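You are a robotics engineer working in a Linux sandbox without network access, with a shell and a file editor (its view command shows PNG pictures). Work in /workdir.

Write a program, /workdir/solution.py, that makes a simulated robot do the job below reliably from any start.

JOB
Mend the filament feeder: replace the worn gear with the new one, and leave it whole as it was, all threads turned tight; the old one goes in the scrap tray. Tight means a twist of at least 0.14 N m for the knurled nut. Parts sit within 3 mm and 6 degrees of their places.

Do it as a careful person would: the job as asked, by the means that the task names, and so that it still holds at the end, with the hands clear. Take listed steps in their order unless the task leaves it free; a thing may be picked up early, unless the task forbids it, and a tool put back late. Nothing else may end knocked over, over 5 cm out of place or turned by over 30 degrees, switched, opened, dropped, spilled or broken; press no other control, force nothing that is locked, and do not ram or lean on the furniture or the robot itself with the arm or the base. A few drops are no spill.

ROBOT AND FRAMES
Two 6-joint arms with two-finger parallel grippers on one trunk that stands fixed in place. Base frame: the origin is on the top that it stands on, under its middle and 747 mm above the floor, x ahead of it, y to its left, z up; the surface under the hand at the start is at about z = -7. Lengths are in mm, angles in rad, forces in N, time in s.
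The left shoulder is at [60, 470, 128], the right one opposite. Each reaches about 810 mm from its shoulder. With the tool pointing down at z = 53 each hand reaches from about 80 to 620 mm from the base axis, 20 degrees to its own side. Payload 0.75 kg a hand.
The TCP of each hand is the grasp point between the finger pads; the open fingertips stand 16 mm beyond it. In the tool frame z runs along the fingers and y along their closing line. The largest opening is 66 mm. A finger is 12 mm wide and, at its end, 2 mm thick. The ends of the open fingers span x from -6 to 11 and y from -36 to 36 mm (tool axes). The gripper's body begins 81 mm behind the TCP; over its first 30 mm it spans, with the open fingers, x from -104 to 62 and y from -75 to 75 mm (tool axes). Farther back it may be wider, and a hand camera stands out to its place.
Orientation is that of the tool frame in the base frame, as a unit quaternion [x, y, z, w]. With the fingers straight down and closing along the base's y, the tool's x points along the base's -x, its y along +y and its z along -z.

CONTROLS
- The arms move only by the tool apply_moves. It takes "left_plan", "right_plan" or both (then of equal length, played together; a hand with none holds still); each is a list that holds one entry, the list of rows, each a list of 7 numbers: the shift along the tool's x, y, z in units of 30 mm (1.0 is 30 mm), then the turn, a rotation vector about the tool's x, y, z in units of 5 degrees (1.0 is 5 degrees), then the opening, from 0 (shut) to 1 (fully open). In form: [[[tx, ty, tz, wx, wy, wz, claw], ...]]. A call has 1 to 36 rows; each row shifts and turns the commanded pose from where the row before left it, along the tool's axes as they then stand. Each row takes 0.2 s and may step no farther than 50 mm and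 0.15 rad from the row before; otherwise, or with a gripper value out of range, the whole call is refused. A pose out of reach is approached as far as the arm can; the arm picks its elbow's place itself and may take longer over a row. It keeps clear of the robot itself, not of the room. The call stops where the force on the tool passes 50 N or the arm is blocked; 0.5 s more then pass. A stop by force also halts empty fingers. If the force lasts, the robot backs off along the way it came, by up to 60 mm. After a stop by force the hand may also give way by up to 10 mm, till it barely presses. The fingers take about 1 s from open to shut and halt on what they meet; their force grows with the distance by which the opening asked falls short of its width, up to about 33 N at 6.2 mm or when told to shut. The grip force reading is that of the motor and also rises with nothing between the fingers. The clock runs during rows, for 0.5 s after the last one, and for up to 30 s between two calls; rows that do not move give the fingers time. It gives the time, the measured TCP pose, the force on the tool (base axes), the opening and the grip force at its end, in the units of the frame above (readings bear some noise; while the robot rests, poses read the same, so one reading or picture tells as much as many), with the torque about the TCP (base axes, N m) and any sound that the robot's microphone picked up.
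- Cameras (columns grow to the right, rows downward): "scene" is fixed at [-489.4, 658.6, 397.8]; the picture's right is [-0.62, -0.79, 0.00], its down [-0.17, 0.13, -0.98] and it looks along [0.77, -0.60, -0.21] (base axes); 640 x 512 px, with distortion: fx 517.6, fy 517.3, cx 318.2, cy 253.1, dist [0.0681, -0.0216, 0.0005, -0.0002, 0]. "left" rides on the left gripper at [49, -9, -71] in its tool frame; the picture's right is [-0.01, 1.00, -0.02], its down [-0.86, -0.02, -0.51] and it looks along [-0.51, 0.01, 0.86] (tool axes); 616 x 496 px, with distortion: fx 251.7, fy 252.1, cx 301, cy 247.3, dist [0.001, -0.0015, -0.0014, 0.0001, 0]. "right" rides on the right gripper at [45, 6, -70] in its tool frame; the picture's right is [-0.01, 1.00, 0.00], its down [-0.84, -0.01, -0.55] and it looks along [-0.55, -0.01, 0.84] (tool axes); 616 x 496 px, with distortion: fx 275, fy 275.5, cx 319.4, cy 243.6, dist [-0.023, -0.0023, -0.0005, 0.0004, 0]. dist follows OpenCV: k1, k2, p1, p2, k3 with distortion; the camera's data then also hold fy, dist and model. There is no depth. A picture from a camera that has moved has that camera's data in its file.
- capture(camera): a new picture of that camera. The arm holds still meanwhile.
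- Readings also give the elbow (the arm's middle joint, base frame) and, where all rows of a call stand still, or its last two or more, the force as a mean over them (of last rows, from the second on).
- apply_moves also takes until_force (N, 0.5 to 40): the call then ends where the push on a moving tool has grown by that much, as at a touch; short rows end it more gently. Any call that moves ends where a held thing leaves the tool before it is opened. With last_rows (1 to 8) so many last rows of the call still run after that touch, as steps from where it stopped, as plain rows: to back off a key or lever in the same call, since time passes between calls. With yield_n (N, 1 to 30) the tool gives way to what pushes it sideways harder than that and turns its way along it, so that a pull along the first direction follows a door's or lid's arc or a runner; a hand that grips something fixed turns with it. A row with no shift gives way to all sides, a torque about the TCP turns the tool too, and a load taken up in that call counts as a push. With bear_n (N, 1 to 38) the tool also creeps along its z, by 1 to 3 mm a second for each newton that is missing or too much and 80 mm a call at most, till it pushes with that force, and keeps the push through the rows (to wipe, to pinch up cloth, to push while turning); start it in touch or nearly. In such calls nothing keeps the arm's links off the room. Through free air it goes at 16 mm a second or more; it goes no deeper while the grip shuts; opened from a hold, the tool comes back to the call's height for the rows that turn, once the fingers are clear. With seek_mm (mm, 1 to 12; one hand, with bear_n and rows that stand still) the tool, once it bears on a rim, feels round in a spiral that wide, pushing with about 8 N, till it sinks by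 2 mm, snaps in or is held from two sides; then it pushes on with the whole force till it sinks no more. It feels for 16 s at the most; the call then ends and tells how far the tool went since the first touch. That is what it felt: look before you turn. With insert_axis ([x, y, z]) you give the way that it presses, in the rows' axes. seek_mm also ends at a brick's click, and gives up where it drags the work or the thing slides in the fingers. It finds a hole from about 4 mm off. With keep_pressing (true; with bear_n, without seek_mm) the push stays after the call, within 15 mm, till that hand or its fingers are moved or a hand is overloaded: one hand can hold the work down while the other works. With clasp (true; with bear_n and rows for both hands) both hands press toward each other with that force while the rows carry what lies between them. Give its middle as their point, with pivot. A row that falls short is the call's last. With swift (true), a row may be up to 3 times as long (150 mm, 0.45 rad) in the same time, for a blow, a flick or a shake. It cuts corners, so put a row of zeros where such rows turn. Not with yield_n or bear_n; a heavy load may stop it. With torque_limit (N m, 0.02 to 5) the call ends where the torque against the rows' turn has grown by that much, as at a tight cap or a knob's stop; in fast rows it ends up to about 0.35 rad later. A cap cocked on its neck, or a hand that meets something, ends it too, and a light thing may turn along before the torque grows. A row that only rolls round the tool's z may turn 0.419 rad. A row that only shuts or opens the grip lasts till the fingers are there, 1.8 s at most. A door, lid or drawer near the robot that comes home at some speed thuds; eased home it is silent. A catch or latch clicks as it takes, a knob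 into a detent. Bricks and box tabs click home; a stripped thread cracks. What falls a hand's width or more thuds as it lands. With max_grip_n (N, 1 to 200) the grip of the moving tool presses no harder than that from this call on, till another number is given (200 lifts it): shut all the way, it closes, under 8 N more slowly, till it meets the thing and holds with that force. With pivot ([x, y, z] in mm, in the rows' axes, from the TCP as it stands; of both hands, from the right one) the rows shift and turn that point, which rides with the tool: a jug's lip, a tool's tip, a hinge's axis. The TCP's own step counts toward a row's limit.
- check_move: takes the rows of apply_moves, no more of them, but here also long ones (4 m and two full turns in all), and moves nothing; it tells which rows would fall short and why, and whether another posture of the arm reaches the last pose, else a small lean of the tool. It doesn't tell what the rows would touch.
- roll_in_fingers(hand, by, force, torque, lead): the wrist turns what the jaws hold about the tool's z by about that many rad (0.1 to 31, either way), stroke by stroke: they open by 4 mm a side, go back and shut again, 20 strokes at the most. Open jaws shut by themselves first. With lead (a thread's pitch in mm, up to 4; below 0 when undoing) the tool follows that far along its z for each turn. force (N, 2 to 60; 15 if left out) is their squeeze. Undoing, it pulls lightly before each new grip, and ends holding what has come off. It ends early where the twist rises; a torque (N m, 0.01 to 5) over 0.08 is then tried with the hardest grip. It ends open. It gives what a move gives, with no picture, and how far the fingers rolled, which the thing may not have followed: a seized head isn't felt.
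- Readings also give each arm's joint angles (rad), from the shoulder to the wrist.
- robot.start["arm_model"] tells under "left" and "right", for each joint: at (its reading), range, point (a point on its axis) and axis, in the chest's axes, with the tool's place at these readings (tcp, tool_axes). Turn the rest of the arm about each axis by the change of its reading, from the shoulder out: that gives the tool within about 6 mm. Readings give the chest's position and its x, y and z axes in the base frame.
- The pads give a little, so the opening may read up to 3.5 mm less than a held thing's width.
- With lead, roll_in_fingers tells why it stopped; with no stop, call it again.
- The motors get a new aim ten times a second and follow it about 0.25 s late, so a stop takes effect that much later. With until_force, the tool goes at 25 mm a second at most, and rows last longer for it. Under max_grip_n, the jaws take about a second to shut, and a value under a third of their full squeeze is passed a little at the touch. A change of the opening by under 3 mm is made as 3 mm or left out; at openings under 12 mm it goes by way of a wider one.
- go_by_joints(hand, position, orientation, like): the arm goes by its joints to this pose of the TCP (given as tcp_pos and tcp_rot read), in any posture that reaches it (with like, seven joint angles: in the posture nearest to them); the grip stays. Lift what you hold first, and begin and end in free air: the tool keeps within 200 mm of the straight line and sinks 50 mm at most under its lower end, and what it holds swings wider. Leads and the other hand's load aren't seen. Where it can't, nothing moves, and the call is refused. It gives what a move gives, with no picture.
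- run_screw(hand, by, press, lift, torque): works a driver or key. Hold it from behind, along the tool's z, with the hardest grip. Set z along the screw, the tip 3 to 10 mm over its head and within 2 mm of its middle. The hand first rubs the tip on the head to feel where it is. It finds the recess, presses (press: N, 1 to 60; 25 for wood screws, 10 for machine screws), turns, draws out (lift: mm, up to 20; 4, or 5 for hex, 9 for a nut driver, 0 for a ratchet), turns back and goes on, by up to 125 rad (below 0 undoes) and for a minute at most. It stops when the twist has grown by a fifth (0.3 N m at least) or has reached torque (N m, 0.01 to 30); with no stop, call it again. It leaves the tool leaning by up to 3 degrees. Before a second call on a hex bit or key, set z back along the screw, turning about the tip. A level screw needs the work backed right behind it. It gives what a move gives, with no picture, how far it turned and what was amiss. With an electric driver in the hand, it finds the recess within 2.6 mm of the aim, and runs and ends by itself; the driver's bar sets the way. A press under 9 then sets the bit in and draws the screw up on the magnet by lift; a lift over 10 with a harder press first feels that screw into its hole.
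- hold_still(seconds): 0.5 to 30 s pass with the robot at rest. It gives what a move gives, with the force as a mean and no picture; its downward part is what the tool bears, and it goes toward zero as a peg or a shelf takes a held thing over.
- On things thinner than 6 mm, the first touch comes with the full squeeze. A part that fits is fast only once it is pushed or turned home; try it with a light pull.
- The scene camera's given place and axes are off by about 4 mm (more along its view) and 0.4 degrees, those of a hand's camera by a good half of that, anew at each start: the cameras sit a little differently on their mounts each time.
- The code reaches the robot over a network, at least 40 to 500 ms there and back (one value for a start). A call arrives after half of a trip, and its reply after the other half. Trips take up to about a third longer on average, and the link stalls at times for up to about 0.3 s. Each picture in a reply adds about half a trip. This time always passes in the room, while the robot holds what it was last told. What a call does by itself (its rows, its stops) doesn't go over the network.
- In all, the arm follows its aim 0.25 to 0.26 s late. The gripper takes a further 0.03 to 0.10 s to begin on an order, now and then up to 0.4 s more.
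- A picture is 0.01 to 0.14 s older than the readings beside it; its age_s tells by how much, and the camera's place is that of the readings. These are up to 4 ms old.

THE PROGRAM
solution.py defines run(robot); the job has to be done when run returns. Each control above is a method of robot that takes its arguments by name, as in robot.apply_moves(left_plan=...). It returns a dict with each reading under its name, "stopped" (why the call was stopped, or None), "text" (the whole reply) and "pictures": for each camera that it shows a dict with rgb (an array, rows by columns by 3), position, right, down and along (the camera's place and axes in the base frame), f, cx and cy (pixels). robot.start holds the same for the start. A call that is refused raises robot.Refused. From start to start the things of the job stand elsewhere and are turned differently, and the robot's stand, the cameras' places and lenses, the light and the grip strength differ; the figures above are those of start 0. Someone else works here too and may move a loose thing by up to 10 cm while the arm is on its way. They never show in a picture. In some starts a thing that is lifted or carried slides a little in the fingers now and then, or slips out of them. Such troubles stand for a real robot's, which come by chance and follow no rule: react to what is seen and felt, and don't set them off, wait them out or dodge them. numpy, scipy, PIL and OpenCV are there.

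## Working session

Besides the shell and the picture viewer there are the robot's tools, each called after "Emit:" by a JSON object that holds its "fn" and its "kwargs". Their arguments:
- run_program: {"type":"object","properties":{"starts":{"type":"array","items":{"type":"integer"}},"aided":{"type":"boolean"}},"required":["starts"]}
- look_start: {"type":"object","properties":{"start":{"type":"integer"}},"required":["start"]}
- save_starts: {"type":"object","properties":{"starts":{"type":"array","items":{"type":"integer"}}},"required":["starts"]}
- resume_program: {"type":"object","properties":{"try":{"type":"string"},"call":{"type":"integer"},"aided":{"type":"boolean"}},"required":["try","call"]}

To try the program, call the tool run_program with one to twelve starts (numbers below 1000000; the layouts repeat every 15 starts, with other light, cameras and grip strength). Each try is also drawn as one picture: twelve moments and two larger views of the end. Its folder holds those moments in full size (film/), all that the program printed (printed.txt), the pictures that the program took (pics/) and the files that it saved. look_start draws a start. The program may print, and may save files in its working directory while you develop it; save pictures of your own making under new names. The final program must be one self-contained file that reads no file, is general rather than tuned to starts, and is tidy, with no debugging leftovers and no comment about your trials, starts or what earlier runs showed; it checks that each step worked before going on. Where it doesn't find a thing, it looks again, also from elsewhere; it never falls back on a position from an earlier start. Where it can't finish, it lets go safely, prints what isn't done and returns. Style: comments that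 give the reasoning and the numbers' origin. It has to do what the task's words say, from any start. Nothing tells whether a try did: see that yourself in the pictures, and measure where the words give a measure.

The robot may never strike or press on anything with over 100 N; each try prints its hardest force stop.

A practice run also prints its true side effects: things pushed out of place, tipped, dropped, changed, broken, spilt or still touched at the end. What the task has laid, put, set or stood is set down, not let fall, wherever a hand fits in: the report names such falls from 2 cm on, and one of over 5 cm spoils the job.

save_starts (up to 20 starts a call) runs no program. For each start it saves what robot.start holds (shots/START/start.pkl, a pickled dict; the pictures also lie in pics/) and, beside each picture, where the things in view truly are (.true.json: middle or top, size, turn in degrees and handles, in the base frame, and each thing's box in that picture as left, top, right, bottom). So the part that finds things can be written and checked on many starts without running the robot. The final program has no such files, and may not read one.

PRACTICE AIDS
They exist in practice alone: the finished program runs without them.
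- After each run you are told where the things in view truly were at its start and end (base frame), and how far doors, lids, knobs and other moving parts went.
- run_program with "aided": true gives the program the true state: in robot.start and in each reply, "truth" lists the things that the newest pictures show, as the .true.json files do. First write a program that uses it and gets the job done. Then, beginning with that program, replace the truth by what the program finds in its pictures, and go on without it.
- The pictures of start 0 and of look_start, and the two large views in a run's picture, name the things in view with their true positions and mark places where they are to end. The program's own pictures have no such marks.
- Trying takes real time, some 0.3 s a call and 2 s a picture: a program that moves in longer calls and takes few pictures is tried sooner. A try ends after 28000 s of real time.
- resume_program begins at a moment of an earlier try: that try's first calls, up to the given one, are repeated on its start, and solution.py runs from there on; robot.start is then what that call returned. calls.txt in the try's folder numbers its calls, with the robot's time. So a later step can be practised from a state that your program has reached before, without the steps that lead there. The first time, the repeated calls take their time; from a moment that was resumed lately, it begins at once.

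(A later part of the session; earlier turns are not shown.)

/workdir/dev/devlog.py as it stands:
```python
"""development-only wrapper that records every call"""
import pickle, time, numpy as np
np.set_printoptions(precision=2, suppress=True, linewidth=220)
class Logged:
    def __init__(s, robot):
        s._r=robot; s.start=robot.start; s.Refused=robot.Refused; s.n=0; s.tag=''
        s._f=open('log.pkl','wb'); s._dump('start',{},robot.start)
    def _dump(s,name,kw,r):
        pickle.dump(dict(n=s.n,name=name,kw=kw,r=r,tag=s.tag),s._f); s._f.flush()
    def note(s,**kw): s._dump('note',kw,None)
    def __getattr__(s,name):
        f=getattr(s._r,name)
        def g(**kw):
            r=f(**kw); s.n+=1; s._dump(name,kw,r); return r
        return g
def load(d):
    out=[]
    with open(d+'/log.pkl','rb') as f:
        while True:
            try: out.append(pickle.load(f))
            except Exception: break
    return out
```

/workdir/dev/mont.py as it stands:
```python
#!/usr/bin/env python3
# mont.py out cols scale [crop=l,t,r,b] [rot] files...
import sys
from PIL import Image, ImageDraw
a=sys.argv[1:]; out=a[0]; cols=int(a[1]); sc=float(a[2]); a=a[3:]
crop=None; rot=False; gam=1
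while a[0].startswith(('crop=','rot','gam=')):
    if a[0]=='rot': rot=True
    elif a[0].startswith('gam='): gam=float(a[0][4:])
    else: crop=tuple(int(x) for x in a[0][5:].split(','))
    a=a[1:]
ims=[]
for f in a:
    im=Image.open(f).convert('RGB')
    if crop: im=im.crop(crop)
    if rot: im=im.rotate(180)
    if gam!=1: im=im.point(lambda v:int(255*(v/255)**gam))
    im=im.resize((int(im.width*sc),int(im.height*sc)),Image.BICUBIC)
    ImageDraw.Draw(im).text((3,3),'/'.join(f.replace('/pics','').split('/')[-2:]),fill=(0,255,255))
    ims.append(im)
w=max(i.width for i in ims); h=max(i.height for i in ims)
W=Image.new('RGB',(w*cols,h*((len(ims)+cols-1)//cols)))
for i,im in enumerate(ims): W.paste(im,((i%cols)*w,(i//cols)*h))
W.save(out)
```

Emit:
{"fn": "run_program", "kwargs": {"starts": [2,4], "aided": true}}

```text
start 2: the program ran to its end; ended at 131 s after 109 calls; force stops 0; side effects: ex nut0 was turned back after it was tightened; picture: runs/003_start2/film.png
truly, at the start (base frame, mm): feeder body middle [309.0, -21.0, 39.0], turned -59.0 degrees; idler bearing middle [300.0, -5.0, 50.0], turned -59.0 degrees; new gear middle [195.0, 129.0, 5.0], turned 31.0 degrees; feeder cover middle [309.0, -21.0, 70.0], turned -59.0 degrees; knurled nut middle [290.0, 11.0, 81.0], turned 74.0 degrees; knurled nut middle [329.0, -53.0, 80.0], turned -59.0 degrees; feed knob middle [310.0, -22.0, 84.0], turned -59.0 degrees; worn gear middle [310.0, -22.0, 54.0], turned -59.0 degrees; scrap tray top [165.0, -194.0, -5.0], turned -61.0 degrees; parts tray middle [235.0, 178.0, -4.0], turned -68.0 degrees; leaflet middle [534.0, 76.0, 124.0], turned -87.0 degrees; scrap tray middle [165.0, -194.0, 1.0], turned -61.0 degrees; clicker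 case middle [231.0, -470.0, 1.0], turned -3.0 degrees; toy crab middle [372.0, -492.0, 3.0], turned 38.0 degrees
truly, at the end (base frame, mm): feeder body middle [309.0, -21.0, 39.0], turned -59.0 degrees; idler bearing middle [300.0, -5.0, 50.0], turned -59.0 degrees; new gear middle [195.0, 129.0, 5.0], turned 31.0 degrees; feeder cover middle [309.0, -21.0, 70.0], turned -59.0 degrees; knurled nut middle [290.0, 12.0, 82.0], turned 128.0 degrees; knurled nut middle [329.0, -53.0, 80.0], turned -59.0 degrees; feed knob middle [310.0, -22.0, 84.0], turned -59.0 degrees; worn gear middle [311.0, -22.0, 54.0], turned -59.0 degrees; scrap tray top [165.0, -194.0, -5.0], turned -61.0 degrees; leaflet middle [534.0, 76.0, 124.0], turned -87.0 degrees; parts tray middle [235.0, 178.0, -4.0], turned -68.0 degrees; scrap tray middle [165.0, -194.0, 1.0], turned -61.0 degrees
7 -0.2]
2 -3 [  30.22  -87.63  194.2  -206.3  -390.94  100.31] [3.4 6.  1.4]
2 0 [  30.39  -87.25  199.79 -206.34 -394.58  102.18] [3.  6.2 2.5]
3 36 [  30.62  -87.6   201.13 -171.08 -393.08   90.31] [2.3 3.3 0.3]
3 27 [  30.59  -87.62  200.87 -171.   -391.28   84.56] [ 0.  -2.9 -1.9]
3 18 [  30.49  -87.7   200.86 -185.02 -391.2    88.32] [1.9 1.2 0.4]
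3 9 [  29.47  -87.62  200.55 -185.72 -391.4    88.17] [ 0.8  3.6 -0.1]
3 0 [  28.75  -87.79  200.61 -201.35 -391.26   98.5 ] [2.2 3.9 1.4]
3 -9 [  29.27  -87.77  200.85 -211.41 -386.14  100.16] [-1.2 -4.6 -2. ]
3 -36 [  28.87  -87.94  201.05 -239.15 -385.95  111.39] [ 0.8  2.5 -0.3]
3 -27 [  29.38  -87.53  201.08 -236.23 -386.16  107.36] [-2.  -2.8 -1.5]
3 -18 [  29.47  -87.6   200.83 -225.24 -384.22  107.66] [-1.5 -4.2 -1.6]
3 -9 [  29.92  -87.45  198.92 -223.35 -384.22  107.34] [-2.3 -5.5 -2.6]
3 0 [  31.5   -87.3   199.01 -208.37 -384.21   98.56] [-0.7 -2.8 -1.4]
4 36 [  31.19  -87.81  199.16 -201.58 -354.9   100.54] [-1.  -0.9 -1.3]
4 27 [  31.08  -87.64  197.19 -202.45 -352.99   98.55] [-1.9 -2.6 -0.2]
4 18 [  31.09  -87.47  195.38 -202.6  -364.84  102.33] [-0.2  0.9  0.5]
4 9 [  31.27  -87.32  195.12 -201.4  -372.15   95.49] [-0.8 -0.7  0.4]
4 0 [  31.43  -87.41  195.3  -201.31 -388.15   95.36] [2.9 6.4 0.8]
4 -9 [  30.97  -87.61  195.37 -204.71 -392.87   98.32] [-0.1  1.8  0.5]
4 -36 [  31.45  -87.13  195.78 -208.52 -417.6   104.28] [-0.4  1.6  0.2]
4 -27 [  31.24  -87.3   195.26 -209.56 -419.04  104.27] [1.8 2.7 0.2]
4 -18 [  31.29  -87.59  195.49 -209.41 -406.68  102.43] [ 0.1  0.9 -0.2]
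4 -9 [  31.17  -87.    195.42 -204.31 -401.84   98.47] [-0.5  0.5 -1.5]
4 0 [  30.85  -87.31  195.67 -202.53 -397.63   98.54] [3.7 6.1 0.5]
5 36 [  31.49  -87.29  195.97 -208.18 -394.38  135.7 ] [ 2.2  2.8 -0.1]
5 27 [  31.47  -87.22  195.59 -208.3  -390.72  126.48] [ 0.1  1.2 -0.7]
5 18 [  31.12  -87.06  195.96 -208.52 -389.6   119.26] [-0.7  0.5 -1. ]
5 9 [  31.01  -87.14  196.06 -208.43 -389.54  114.33] [2.  3.4 1.1]
5 0 [  31.23  -87.05  195.38 -208.57 -384.11  104.23] [-1.1 -3.8 -1.4]
5 -9 [  29.94  -87.1   195.42 -204.45 -385.89   93.21] [ 0.1 -0.4  0.2]
5 -36 [  30.25  -87.09  195.33 -204.02 -386.1    62.23] [ 0.4  1.  -0.1]
5 -27 [  30.11  -87.21  195.69 -202.26 -387.58   65.29] [-0.9 -1.7 -1.1]
5 -18 [  30.18  -87.27  195.74 -202.11 -387.62   70.43] [-0.9 -1.  -1.1]
5 -9 [  30.32  -87.26  195.77 -202.42 -387.59   90.07] [-0.1  1.6 -0.7]
5 0 [  30.24  -87.26  195.75 -202.15 -387.59   95.19] [ 0.  -1.2 -0.3]

start 4: the program ran to its end; ended at 97 s after 109 calls; force stops 0; side effects: none; picture: runs/003_start4/film.png
truly, at the start (base frame, mm): feeder body middle [151.0, 99.0, 38.0], turned 81.0 degrees; idler bearing middle [148.0, 82.0, 49.0], turned 81.0 degrees; new gear middle [95.0, -96.0, 5.0], turned -50.0 degrees; feeder cover middle [151.0, 99.0, 69.0], turned 81.0 degrees; knurled nut middle [145.0, 63.0, 79.0], turned 81.0 degrees; knurled nut middle [156.0, 135.0, 79.0], turned -17.0 degrees; feed knob middle [151.0, 101.0, 82.0], turned 81.0 degrees; worn gear middle [151.0, 101.0, 53.0], turned 81.0 degrees; clicker case middle [169.0, 601.0, 3.0], turned 176.0 degrees; scrap tray middle [35.0, 276.0, 1.0], turned 98.0 degrees
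truly, at the end (base frame, mm): feeder body middle [151.0, 99.0, 38.0], turned 81.0 degrees; idler bearing middle [148.0, 82.0, 49.0], turned 81.0 degrees; new gear middle [95.0, -96.0, 5.0], turned -50.0 degrees; feeder cover middle [151.0, 99.0, 69.0], turned 81.0 degrees; knurled nut middle [145.0, 63.0, 79.0], turned 81.0 degrees; knurled nut middle [156.0, 135.0, 79.0], turned -17.0 degrees; feed knob middle [151.0, 101.0, 82.0], turned 81.0 degrees; worn gear middle [151.0, 101.0, 53.0], turned 81.0 degrees; scrap tray middle [35.0, 276.0, 1.0], turned 98.0 degrees; parts tray middle [36.0, -137.0, -3.0], turned 92.0 degrees; leaflet middle [-204.0, 42.0, 124.0], turned 92.0 degrees
.6]
2 -3 [ 1.2   5.17  7.6  -8.33  2.1   4.26] [-1.6  4.3 -1. ]
2 -12 [  3.02   5.26  -1.26 -10.83   1.32  10.07] [-0.8  3.9 -1.9]
2 -9 [  3.06   5.35  -1.52 -10.98  -0.04  10.08] [-0.9  4.5 -2. ]
2 -6 [  3.15   5.28  -1.25 -11.     0.36  10.1 ] [-0.7  4.6 -0.9]
2 -3 [  2.98   5.31  -1.3  -11.02  -1.67  10.07] [-0.2  0.   0.7]
2 0 [ 2.65  5.36 -1.32 -7.96 -1.57  8.16] [ 0.6 -1.2  0.5]
3 36 [ 2.97  5.47 -1.57 23.43 -0.09  6.42] [ 0.3 -1.6  0.5]
3 27 [ 1.49  5.06 -1.36 23.17  3.42  6.24] [-0.9  0.6  0.9]
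3 18 [ 0.17  5.51 -1.72 13.27  2.85 -0.91] [ 0.3 -1.   0.4]
3 9 [ 0.77  5.14 -1.38  2.69  3.3  -0.62] [ 0.8 -2.7  1.6]
3 0 [ 0.1   5.58 -1.47 -9.69  3.09  4.16] [0.1 2.  0.1]
3 -9 [  0.1    5.4   -1.1  -14.92   3.38   4.13] [ 1.7 -2.6  1.4]
3 -36 [  0.16   5.48  -1.29 -39.12   3.1    5.84] [-0.2 -0.3  0. ]
3 -27 [  0.5    5.26  -1.19 -37.74   5.34   6.09] [-1.   2.3 -1.4]
3 -18 [  1.56   5.38  -1.23 -31.     3.27   6.24] [ 0.4 -3.7  0.9]
3 -9 [  1.57   5.43  -1.38 -26.61   3.16   6.31] [ 0.2 -0.8  0.8]
3 0 [  1.29   5.18  -1.04 -14.95   3.54   4.57] [ 0.9 -1.4  0.6]
4 36 [  1.21   5.35  -1.71 -11.2   32.92   4.37] [ 1.4 -2.1  0.5]
4 27 [  1.04   5.51  -1.71 -11.21  30.84   4.35] [ 1.  -1.9  1.7]
4 18 [  1.14   5.35  -0.99 -11.15  29.52   4.36] [-1.4  2.1  0.5]
4 9 [  1.56   5.32  -1.61 -11.21  20.92   8.15] [-0.2  1.5  0.7]
4 0 [  1.95   5.46  -1.48 -11.11  10.23   9.93] [-0.5  0.6  1.3]
4 -9 [  2.51   5.57  -1.46 -11.16  -1.9   11.15] [0.  0.6 1. ]
4 -36 [  2.57   5.33  -1.56 -10.81 -25.89   6.3 ] [-0.3  1.5  0.3]
4 -27 [  2.64   5.21  -1.18 -10.93 -29.47   6.31] [ 0.3 -1.   1.2]
4 -18 [  2.54   4.97  -1.32 -10.89 -17.55   6.29] [-0.3  1.  -0.1]
4 -9 [  2.72   5.53  -1.87 -11.04  -4.35   6.32] [-0.8  4.2 -0.3]
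4 0 [  2.64   5.57  -1.76 -10.92  -4.03   6.3 ] [-1.1 -2.2  1.2]
5 36 [  2.43   5.46  -1.32 -11.26   1.12  41.15] [-0.3  2.  -0.3]
5 27 [ 2.32  5.19 -1.08 -8.1   1.53 31.27] [-0.5  2.7 -1.1]
5 18 [  2.82   5.28  -1.16 -13.03   1.52  29.01] [ 0.1 -0.5  0.6]
5 9 [ 2.98  5.19 -1.08 -9.76  1.52 20.01] [-1.2  1.4 -0.5]
5 0 [ 2.77  5.2  -1.11 -9.77  1.5  11.12] [ 0.4  0.7 -0.1]
5 -9 [ 2.66  5.26 -1.26 -9.97  1.32  4.26] [ 0.4 -3.   1.7]
5 -36 [  2.08   5.3   -1.28  -9.91   5.32 -27.  ] [ 0.4  1.1 -0.1]
5 -27 [  1.33   5.46  -1.26 -10.03   1.26 -31.95] [ 0.6 -2.8  0.2]
5 -18 [  1.46   5.18  -1.36  -9.92  -1.57 -19.65] [ 0.4 -4.3  1.1]
5 -9 [  1.54   4.84  -1.09  -9.97   5.68 -10.78] [-0.1  1.5 -0.7]
5 0 [ 1.53  4.84 -1.09 -9.96  5.69 -0.76] [ 0.  -1.2  0.3]
```

```bash
cd /workdir; head -20 runs/003_start2/printed.txt; head -46 runs/003_start4/printed.txt; python3 -c "
import sys; sys.path.insert(0,'dev')
from devlog import *
L=load('runs/003_start2')
ks=set()
for e in L:
    if e['r']:
        n=set(e['r'])-ks
        if n and ks: print(e['n'],{k:e['r'][k] for k in n})
        ks|=n
"; dev/mont.py /tmp/a.png 4 0.8 $(ls runs/003_start4/pics/*left.png | head -16 | tail -15)
```

```text
 t 2.8 cmd [330. 440. 300.] err [ 2.14  1.67 -2.31] dq mrad [-11.84  10.77  -2.13   6.88   0.92 -12.08] F [ 4.1 -0.1 -0.9] None
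 t 5.2 cmd [309. -21. 200.] err [-0.99 -0.37  2.8 ] dq mrad [ 1.55 -2.98 -4.32 -0.54  5.98  4.23] F [ -4.6 -11.   -5. ] None
 t 7.2 cmd [309. -21. 150.] err [-0.43  0.64 -8.44] dq mrad [  1.39  25.26 -15.12  -0.12  15.52   1.44] F [ 6.9 12.7  2. ] None
 t 9.1 cmd [309. -21. 120.] err [-0.66  0.33 -5.76] dq mrad [ 1.59 16.66 -9.36 -0.38  9.89  1.16] F [4.8 8.9 1.9] None
 t 12.0 cmd [309. -21. 120.] err [-0.08 -0.02 -7.72] dq mrad [ 1.24 17.16 -3.66 -2.89  3.42  8.21] F [ 3.6  6.7 -0.1] None
 t 15.1 cmd [309. -21. 120.] err [-0.07  0.01 -7.7 ] dq mrad [ 1.08 17.44 -4.19 -2.47  3.89  3.13] F [ 2.2  2.4 -0.4] None
 t 19.4 cmd [309. -21. 120.] err [-0.07 -0.01 -7.61] dq mrad [ 1.47 16.93 -3.62 -3.52  3.33 -5.64] F [ 1.8  1.9 -1.1] None
 t 22.3 cmd [309. -21. 120.] err [-0.21 -0.02 -7.63] dq mrad [ 1.37 17.08 -3.83 -2.66  3.93 -2.56] F [-0.6 -0.6 -3. ] None
 t 25.2 cmd [309. -21. 120.] err [-0.21  0.19 -6.85] dq mrad [ 1.57 17.01 -6.32 -2.65  5.91 -4.6 ] F [ 1.8  2.4 -0.6] None
 t 29.3 cmd [309. -21. 120.] err [ 0.29 -0.24 -7.22] dq mrad [ 0.71 16.98 -5.   -3.66  5.07  2.29] F [1.7 3.9 0. ] None
 t 31.3 cmd [351.86   4.75 130.  ] err [ 1.36  0.38 -1.47] dq mrad [ -0.55   7.99 -10.03  -3.3    2.82   2.07] F [ -6.7 -11.   -1.5] None
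 t 33.5 cmd [309. -21. 130.] err [30.86 18.35 -0.91] dq mrad None F [-0.6  0.4  0.6] None
 t 36.9 cmd [266.14 -46.75 120.  ] err [ 45.31  17.37 -16.92] dq mrad [   7.51   45.76  129.98 -551.37 -298.19  504.65] F [4.1 5.6 1.7] None
 t 38.9 cmd [257.57 -51.9   80.  ] err [49.15 34.22  7.52] dq mrad [  -5.35  110.39   26.99 -864.51  -53.48  762.4 ] F [-5.8 -8.9 20. ] None
 t 41.5 cmd [266.14 -46.75 120.  ] err [ 29.09  21.91 -15.59] dq mrad [  46.71  -56.19  184.32 -244.43 -400.45  141.39] F [-5.4 -7.5  1. ] None
 t 43.6 cmd [309. -21. 120.] err [32.93 16.22  0.98] dq mrad [  28.45 -100.72  205.87 -206.51 -389.58   98.55] F [-4.9 -8.2 -1. ] None
0 12 [  41.04  -94.06  196.98 -206.39 -384.38  102.25] [-4.  -8.1 -1.4]
0 9 [  41.04  -92.74  195.11 -206.4  -383.98  102.23] [-4.1 -7.2 -1.1]
0 6 [  39.08  -93.14  195.46 -206.15 -383.6   100.5 ] [-4.3 -6.9 -1. ]
0 3 [  36.31  -93.13  195.02 -206.59 -383.79   97.26] [-4.7 -7.9 -1. ]
 t 1.6 cmd [ 330. -440.  300.] err [ 0.94 -2.13 -6.37] dq mrad [ -9.35   5.66  16.5    1.68 -10.02  -6.48] F [ 1.7  0.3 -2.8] None
 t 4.9 cmd [151.  99. 199.] err [ 1.27  2.18 -3.33] dq mrad [-1.61  3.68  6.49 -5.74  3.02 -1.21] F [-0.6  5.8 -2.2] None
 t 6.3 cmd [151.  99. 149.] err [ 1.9  -1.55  2.31] dq mrad [ -0.02   1.59 -10.    -7.56   3.89  -0.71] F [ 0.8 -0.5  2.5] None
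 t 7.4 cmd [151.  99. 119.] err [ 2.1  -2.39  3.96] dq mrad [ -0.03   1.95 -16.58  -7.72  10.43   1.18] F [ 0.4 -0.9  2.2] None
 t 9.7 cmd [151.  99. 119.] err [ 1.71 -0.91 -0.62] dq mrad [ 0.14  7.06 -7.35 -7.92  4.19 -2.93] F [ 1.1 -2.5  2.2] None
 t 12.1 cmd [151.  99. 119.] err [ 1.67 -0.3  -1.05] dq mrad [ 0.47  6.94 -5.66 -9.17  4.68  3.86] F [-1.   1.3 -0.5] None
 t 15.6 cmd [151.  99. 119.] err [ 1.35 -0.01 -1.46] dq mrad [ 1.36  6.51 -3.6  -9.7   3.42 13.47] F [-0.6  0.2  1.8] None
 t 17.8 cmd [151.  99. 119.] err [ 1.32  0.5  -1.34] dq mrad [  1.51   6.5   -4.   -10.43   6.57  14.98] F [0.1 2.  0.4] None
 t 19.9 cmd [151.  99. 119.] err [ 1.08  0.09 -1.36] dq mrad [ 1.48  6.46 -3.88 -8.63  4.68  9.95] F [ 0.2 -0.1  1.1] None
 t 23.3 cmd [151.  99. 119.] err [ 1.02 -0.11 -1.46] dq mrad [ 1.49  6.52 -3.63 -8.13  3.39  1.15] F [-0.7  1.1 -0.6] None
 t 24.6 cmd [200.38  91.18 129.  ] err [ 1.11  3.68 -3.19] dq mrad [-2.88  1.43  9.16 -6.08  2.32  3.45] F [-2.7  6.8 -2.5] None
 t 26.6 cmd [151.  99. 129.] err [-0.07  2.49 -1.91] dq mrad [  5.72  -2.83   6.85 -17.07  -2.26   6.62] F [-3.   6.4 -0.9] None
 t 29.2 cmd [101.62 106.82 119.  ] err [ 0.13 -0.91 -5.98] dq mrad [ 1.36 22.93 -7.02 -3.04  6.04  0.49] F [-0.6 -6.2  0.2] None
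 t 30.8 cmd [ 91.74 108.39  79.  ] err [ 1.76 -1.05  1.64] dq mrad [-2.38  2.05 -6.38 -5.03  7.84  0.67] F [-0.2 -0.6  2.3] None
 t 32.9 cmd [101.62 106.82 119.  ] err [ 2.6   3.56 -8.99] dq mrad [  2.15  15.75  11.81 -20.14  -2.9   10.72] F [-0.3  2.1 -3.1] None
 t 34.2 cmd [151.  99. 119.] err [ 0.95  3.92 -4.31] dq mrad [  2.61   0.97  14.07 -15.08  -3.24  11.08] F [-2.3  6.3 -1.9] None
0 12 [ 11.47   1.2   10.68 -15.31  -1.73   8.08] [-0.4  4.2 -0.6]
0 9 [ 11.45   1.13  10.81 -15.34  -1.63   6.05] [-1.2  4.8 -0.4]
0 6 [ 11.45   1.13  10.81 -15.34  -1.63   6.05] [-0.8  4.4 -3. ]
0 3 [  8.66   1.4   10.83 -14.95  -1.48   6.22] [-1.8  5.1 -2. ]
0 0 [  5.06   1.02  10.72 -14.67  -1.54   6.26] [-0.9  5.5 -1.8]
0 -3 [  2.67   0.91  10.6  -14.88  -1.54   6.22] [-1.8  5.3 -1.3]
0 -12 [ -6.6    1.46   8.1  -14.95  -0.18   6.04] [-2.   5.8 -2.2]
0 -9 [ -6.49   1.37   8.25 -14.89  -0.05   6.05] [-1.8  4.7 -1.8]
0 -6 [ -5.58   1.42   8.16 -15.26  -0.12   6.19] [-0.9  4.  -1.1]
0 -3 [ -3.47   1.02   8.24 -14.97   0.14   9.92] [-0.3  4.2  0.2]
0 0 [  0.17   1.62   7.76 -15.15   0.78   9.88] [-0.2  4.3  0.2]
1 12 [ -0.21   4.97   8.23 -11.12   0.14   9.92] [-1.4  4.   0.9]
1 9 [ -0.21   4.97   8.23 -11.12   0.14   9.92] [-0.6  2.3  0.7]
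1 6 [ -0.21   4.97   8.23 -11.12   0.14   9.92] [-0.5  3.7 -0.2]
1 3 [ -0.32   4.87   8.35 -11.18   1.14   9.91] [-0.7  6.1 -1.1]
1 0 [ -0.53   5.17   3.54 -11.29   5.18   9.88] [-1.6  7.  -1.5]
1 -3 [ -0.56   5.19   3.78 -11.19   3.74   4.14] [ 0.1 -1.2 -1.1]
1 -12 [-0.14  5.56  3.52 -8.11  5.02  6.06] [ 0.2 -2.6 -1.7]
1 -9 [ 0.16  5.52  3.58 -7.95  5.07  6.1 ] [ 0.1 -0.9 -1.3]
1 -6 [-0.06  5.39  3.81 -7.8   3.27  4.33] [-0.1  0.1 -1.1]
1 -3 [ 0.1   5.46  3.69 -7.91  3.17  6.09] [-1.4  1.1 -0.2]
1 0 [ 0.29  5.63  3.76 -7.73  0.24  6.1 ] [ 0.8 -0.9 -0.3]
2 12 [ 0.08  5.14  7.2  -7.99  1.71  8.09] [ 1.3 -4.3  1.9]
2 9 [-0.    4.69  8.52 -8.12  1.62  8.08] [ 0.6 -0.9 -0.9]
2 6 [ 1.32  4.8   8.38 -8.3   3.55 10.  ] [ 0.5  2.  -1.2]
2 3 [ 1.32  4.8   8.38 -8.3   3.55 10.  ] [-0.6  2.2 -1.3]
2 0 [ 1.36  5.25  7.47 -8.44  2.    6.01] [ 0.5 -0.2 -0.6]
2 -3 [ 1.2   5.17  7.6  -8.33  2.1   4.26] [-1.6  4.3 -1. ]
2 -12 [  3.02   5.26  -1.26 -10.83   1.32  10.07] [-0.8  3.9 -1.9]
2 -9 [  3.06   5.35  -1.52 -10.98  -0.04  10.08] [-0.9  4.5 -2. ]
1 {"left joints allow a turn about the tool's z of": [3.142, -2.967]}
2 {"right joints allow a turn about the tool's z of": [2.443, -3.491]}
3 {'taken': ''}
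22 {'right hand out of reach, approached as far as the arm can': 'row 2 (row 2: the arm is stretched; short by 4.0 mm and 0.052 rad)'}
```

View /tmp/a.png

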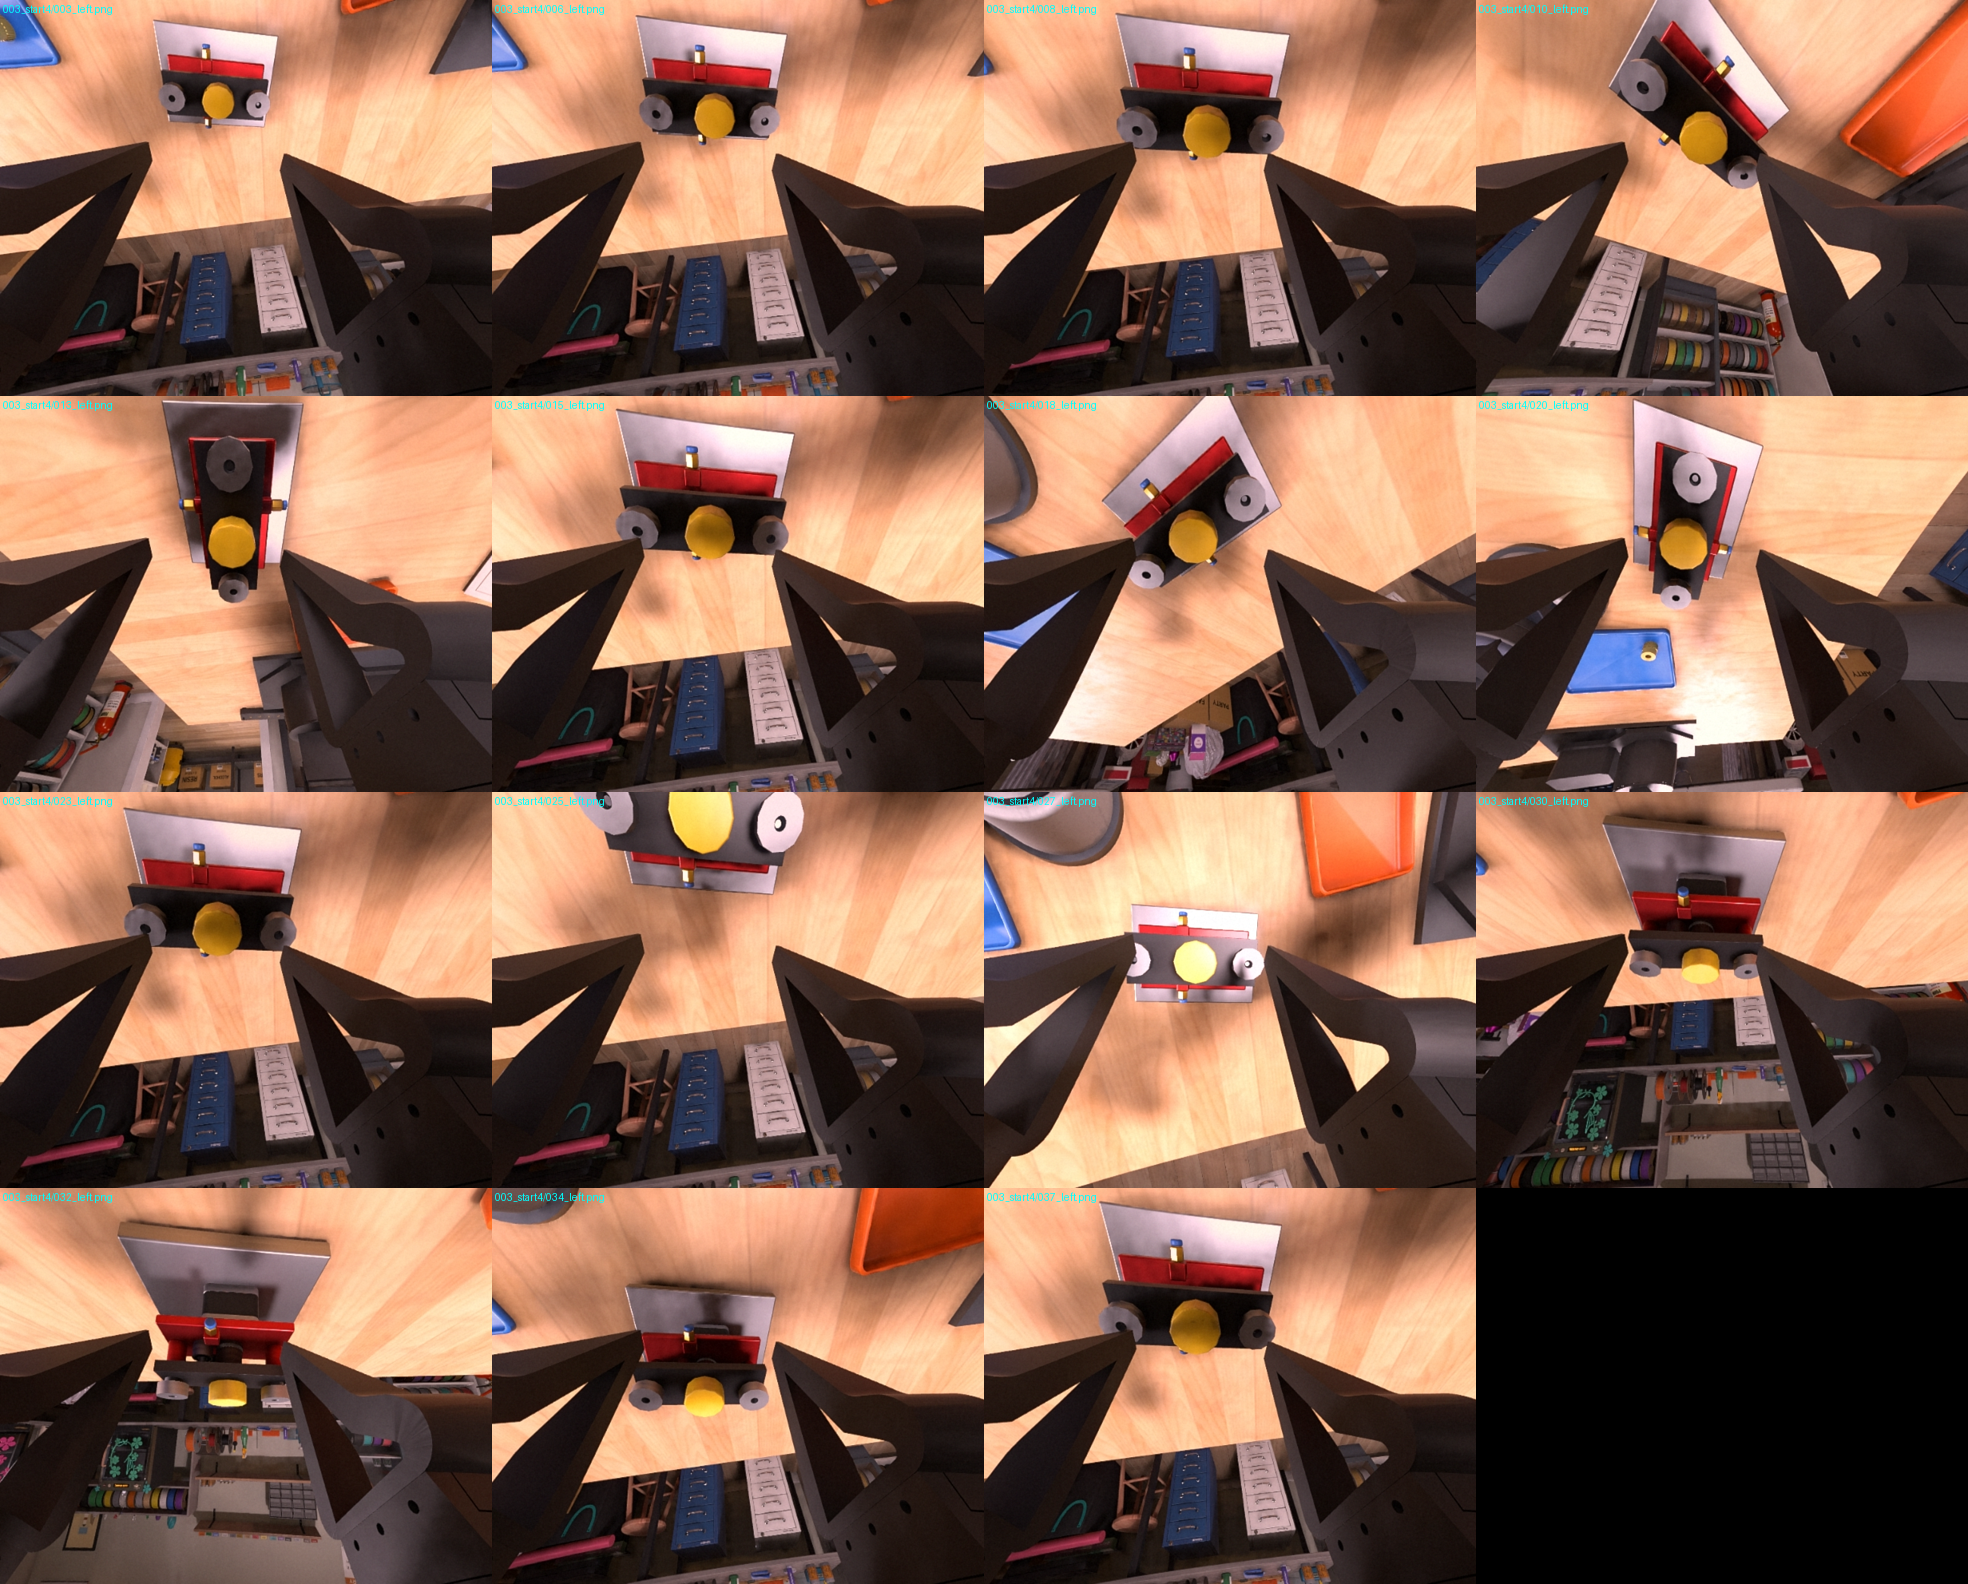

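```bash
cd /workdir; dev/mont.py /tmp/a.png 2 3 crop=120,30,440,290 gam=0.7 runs/003_start4/pics/{032,030,015,013}_left.png
```

```text
(no output)
```

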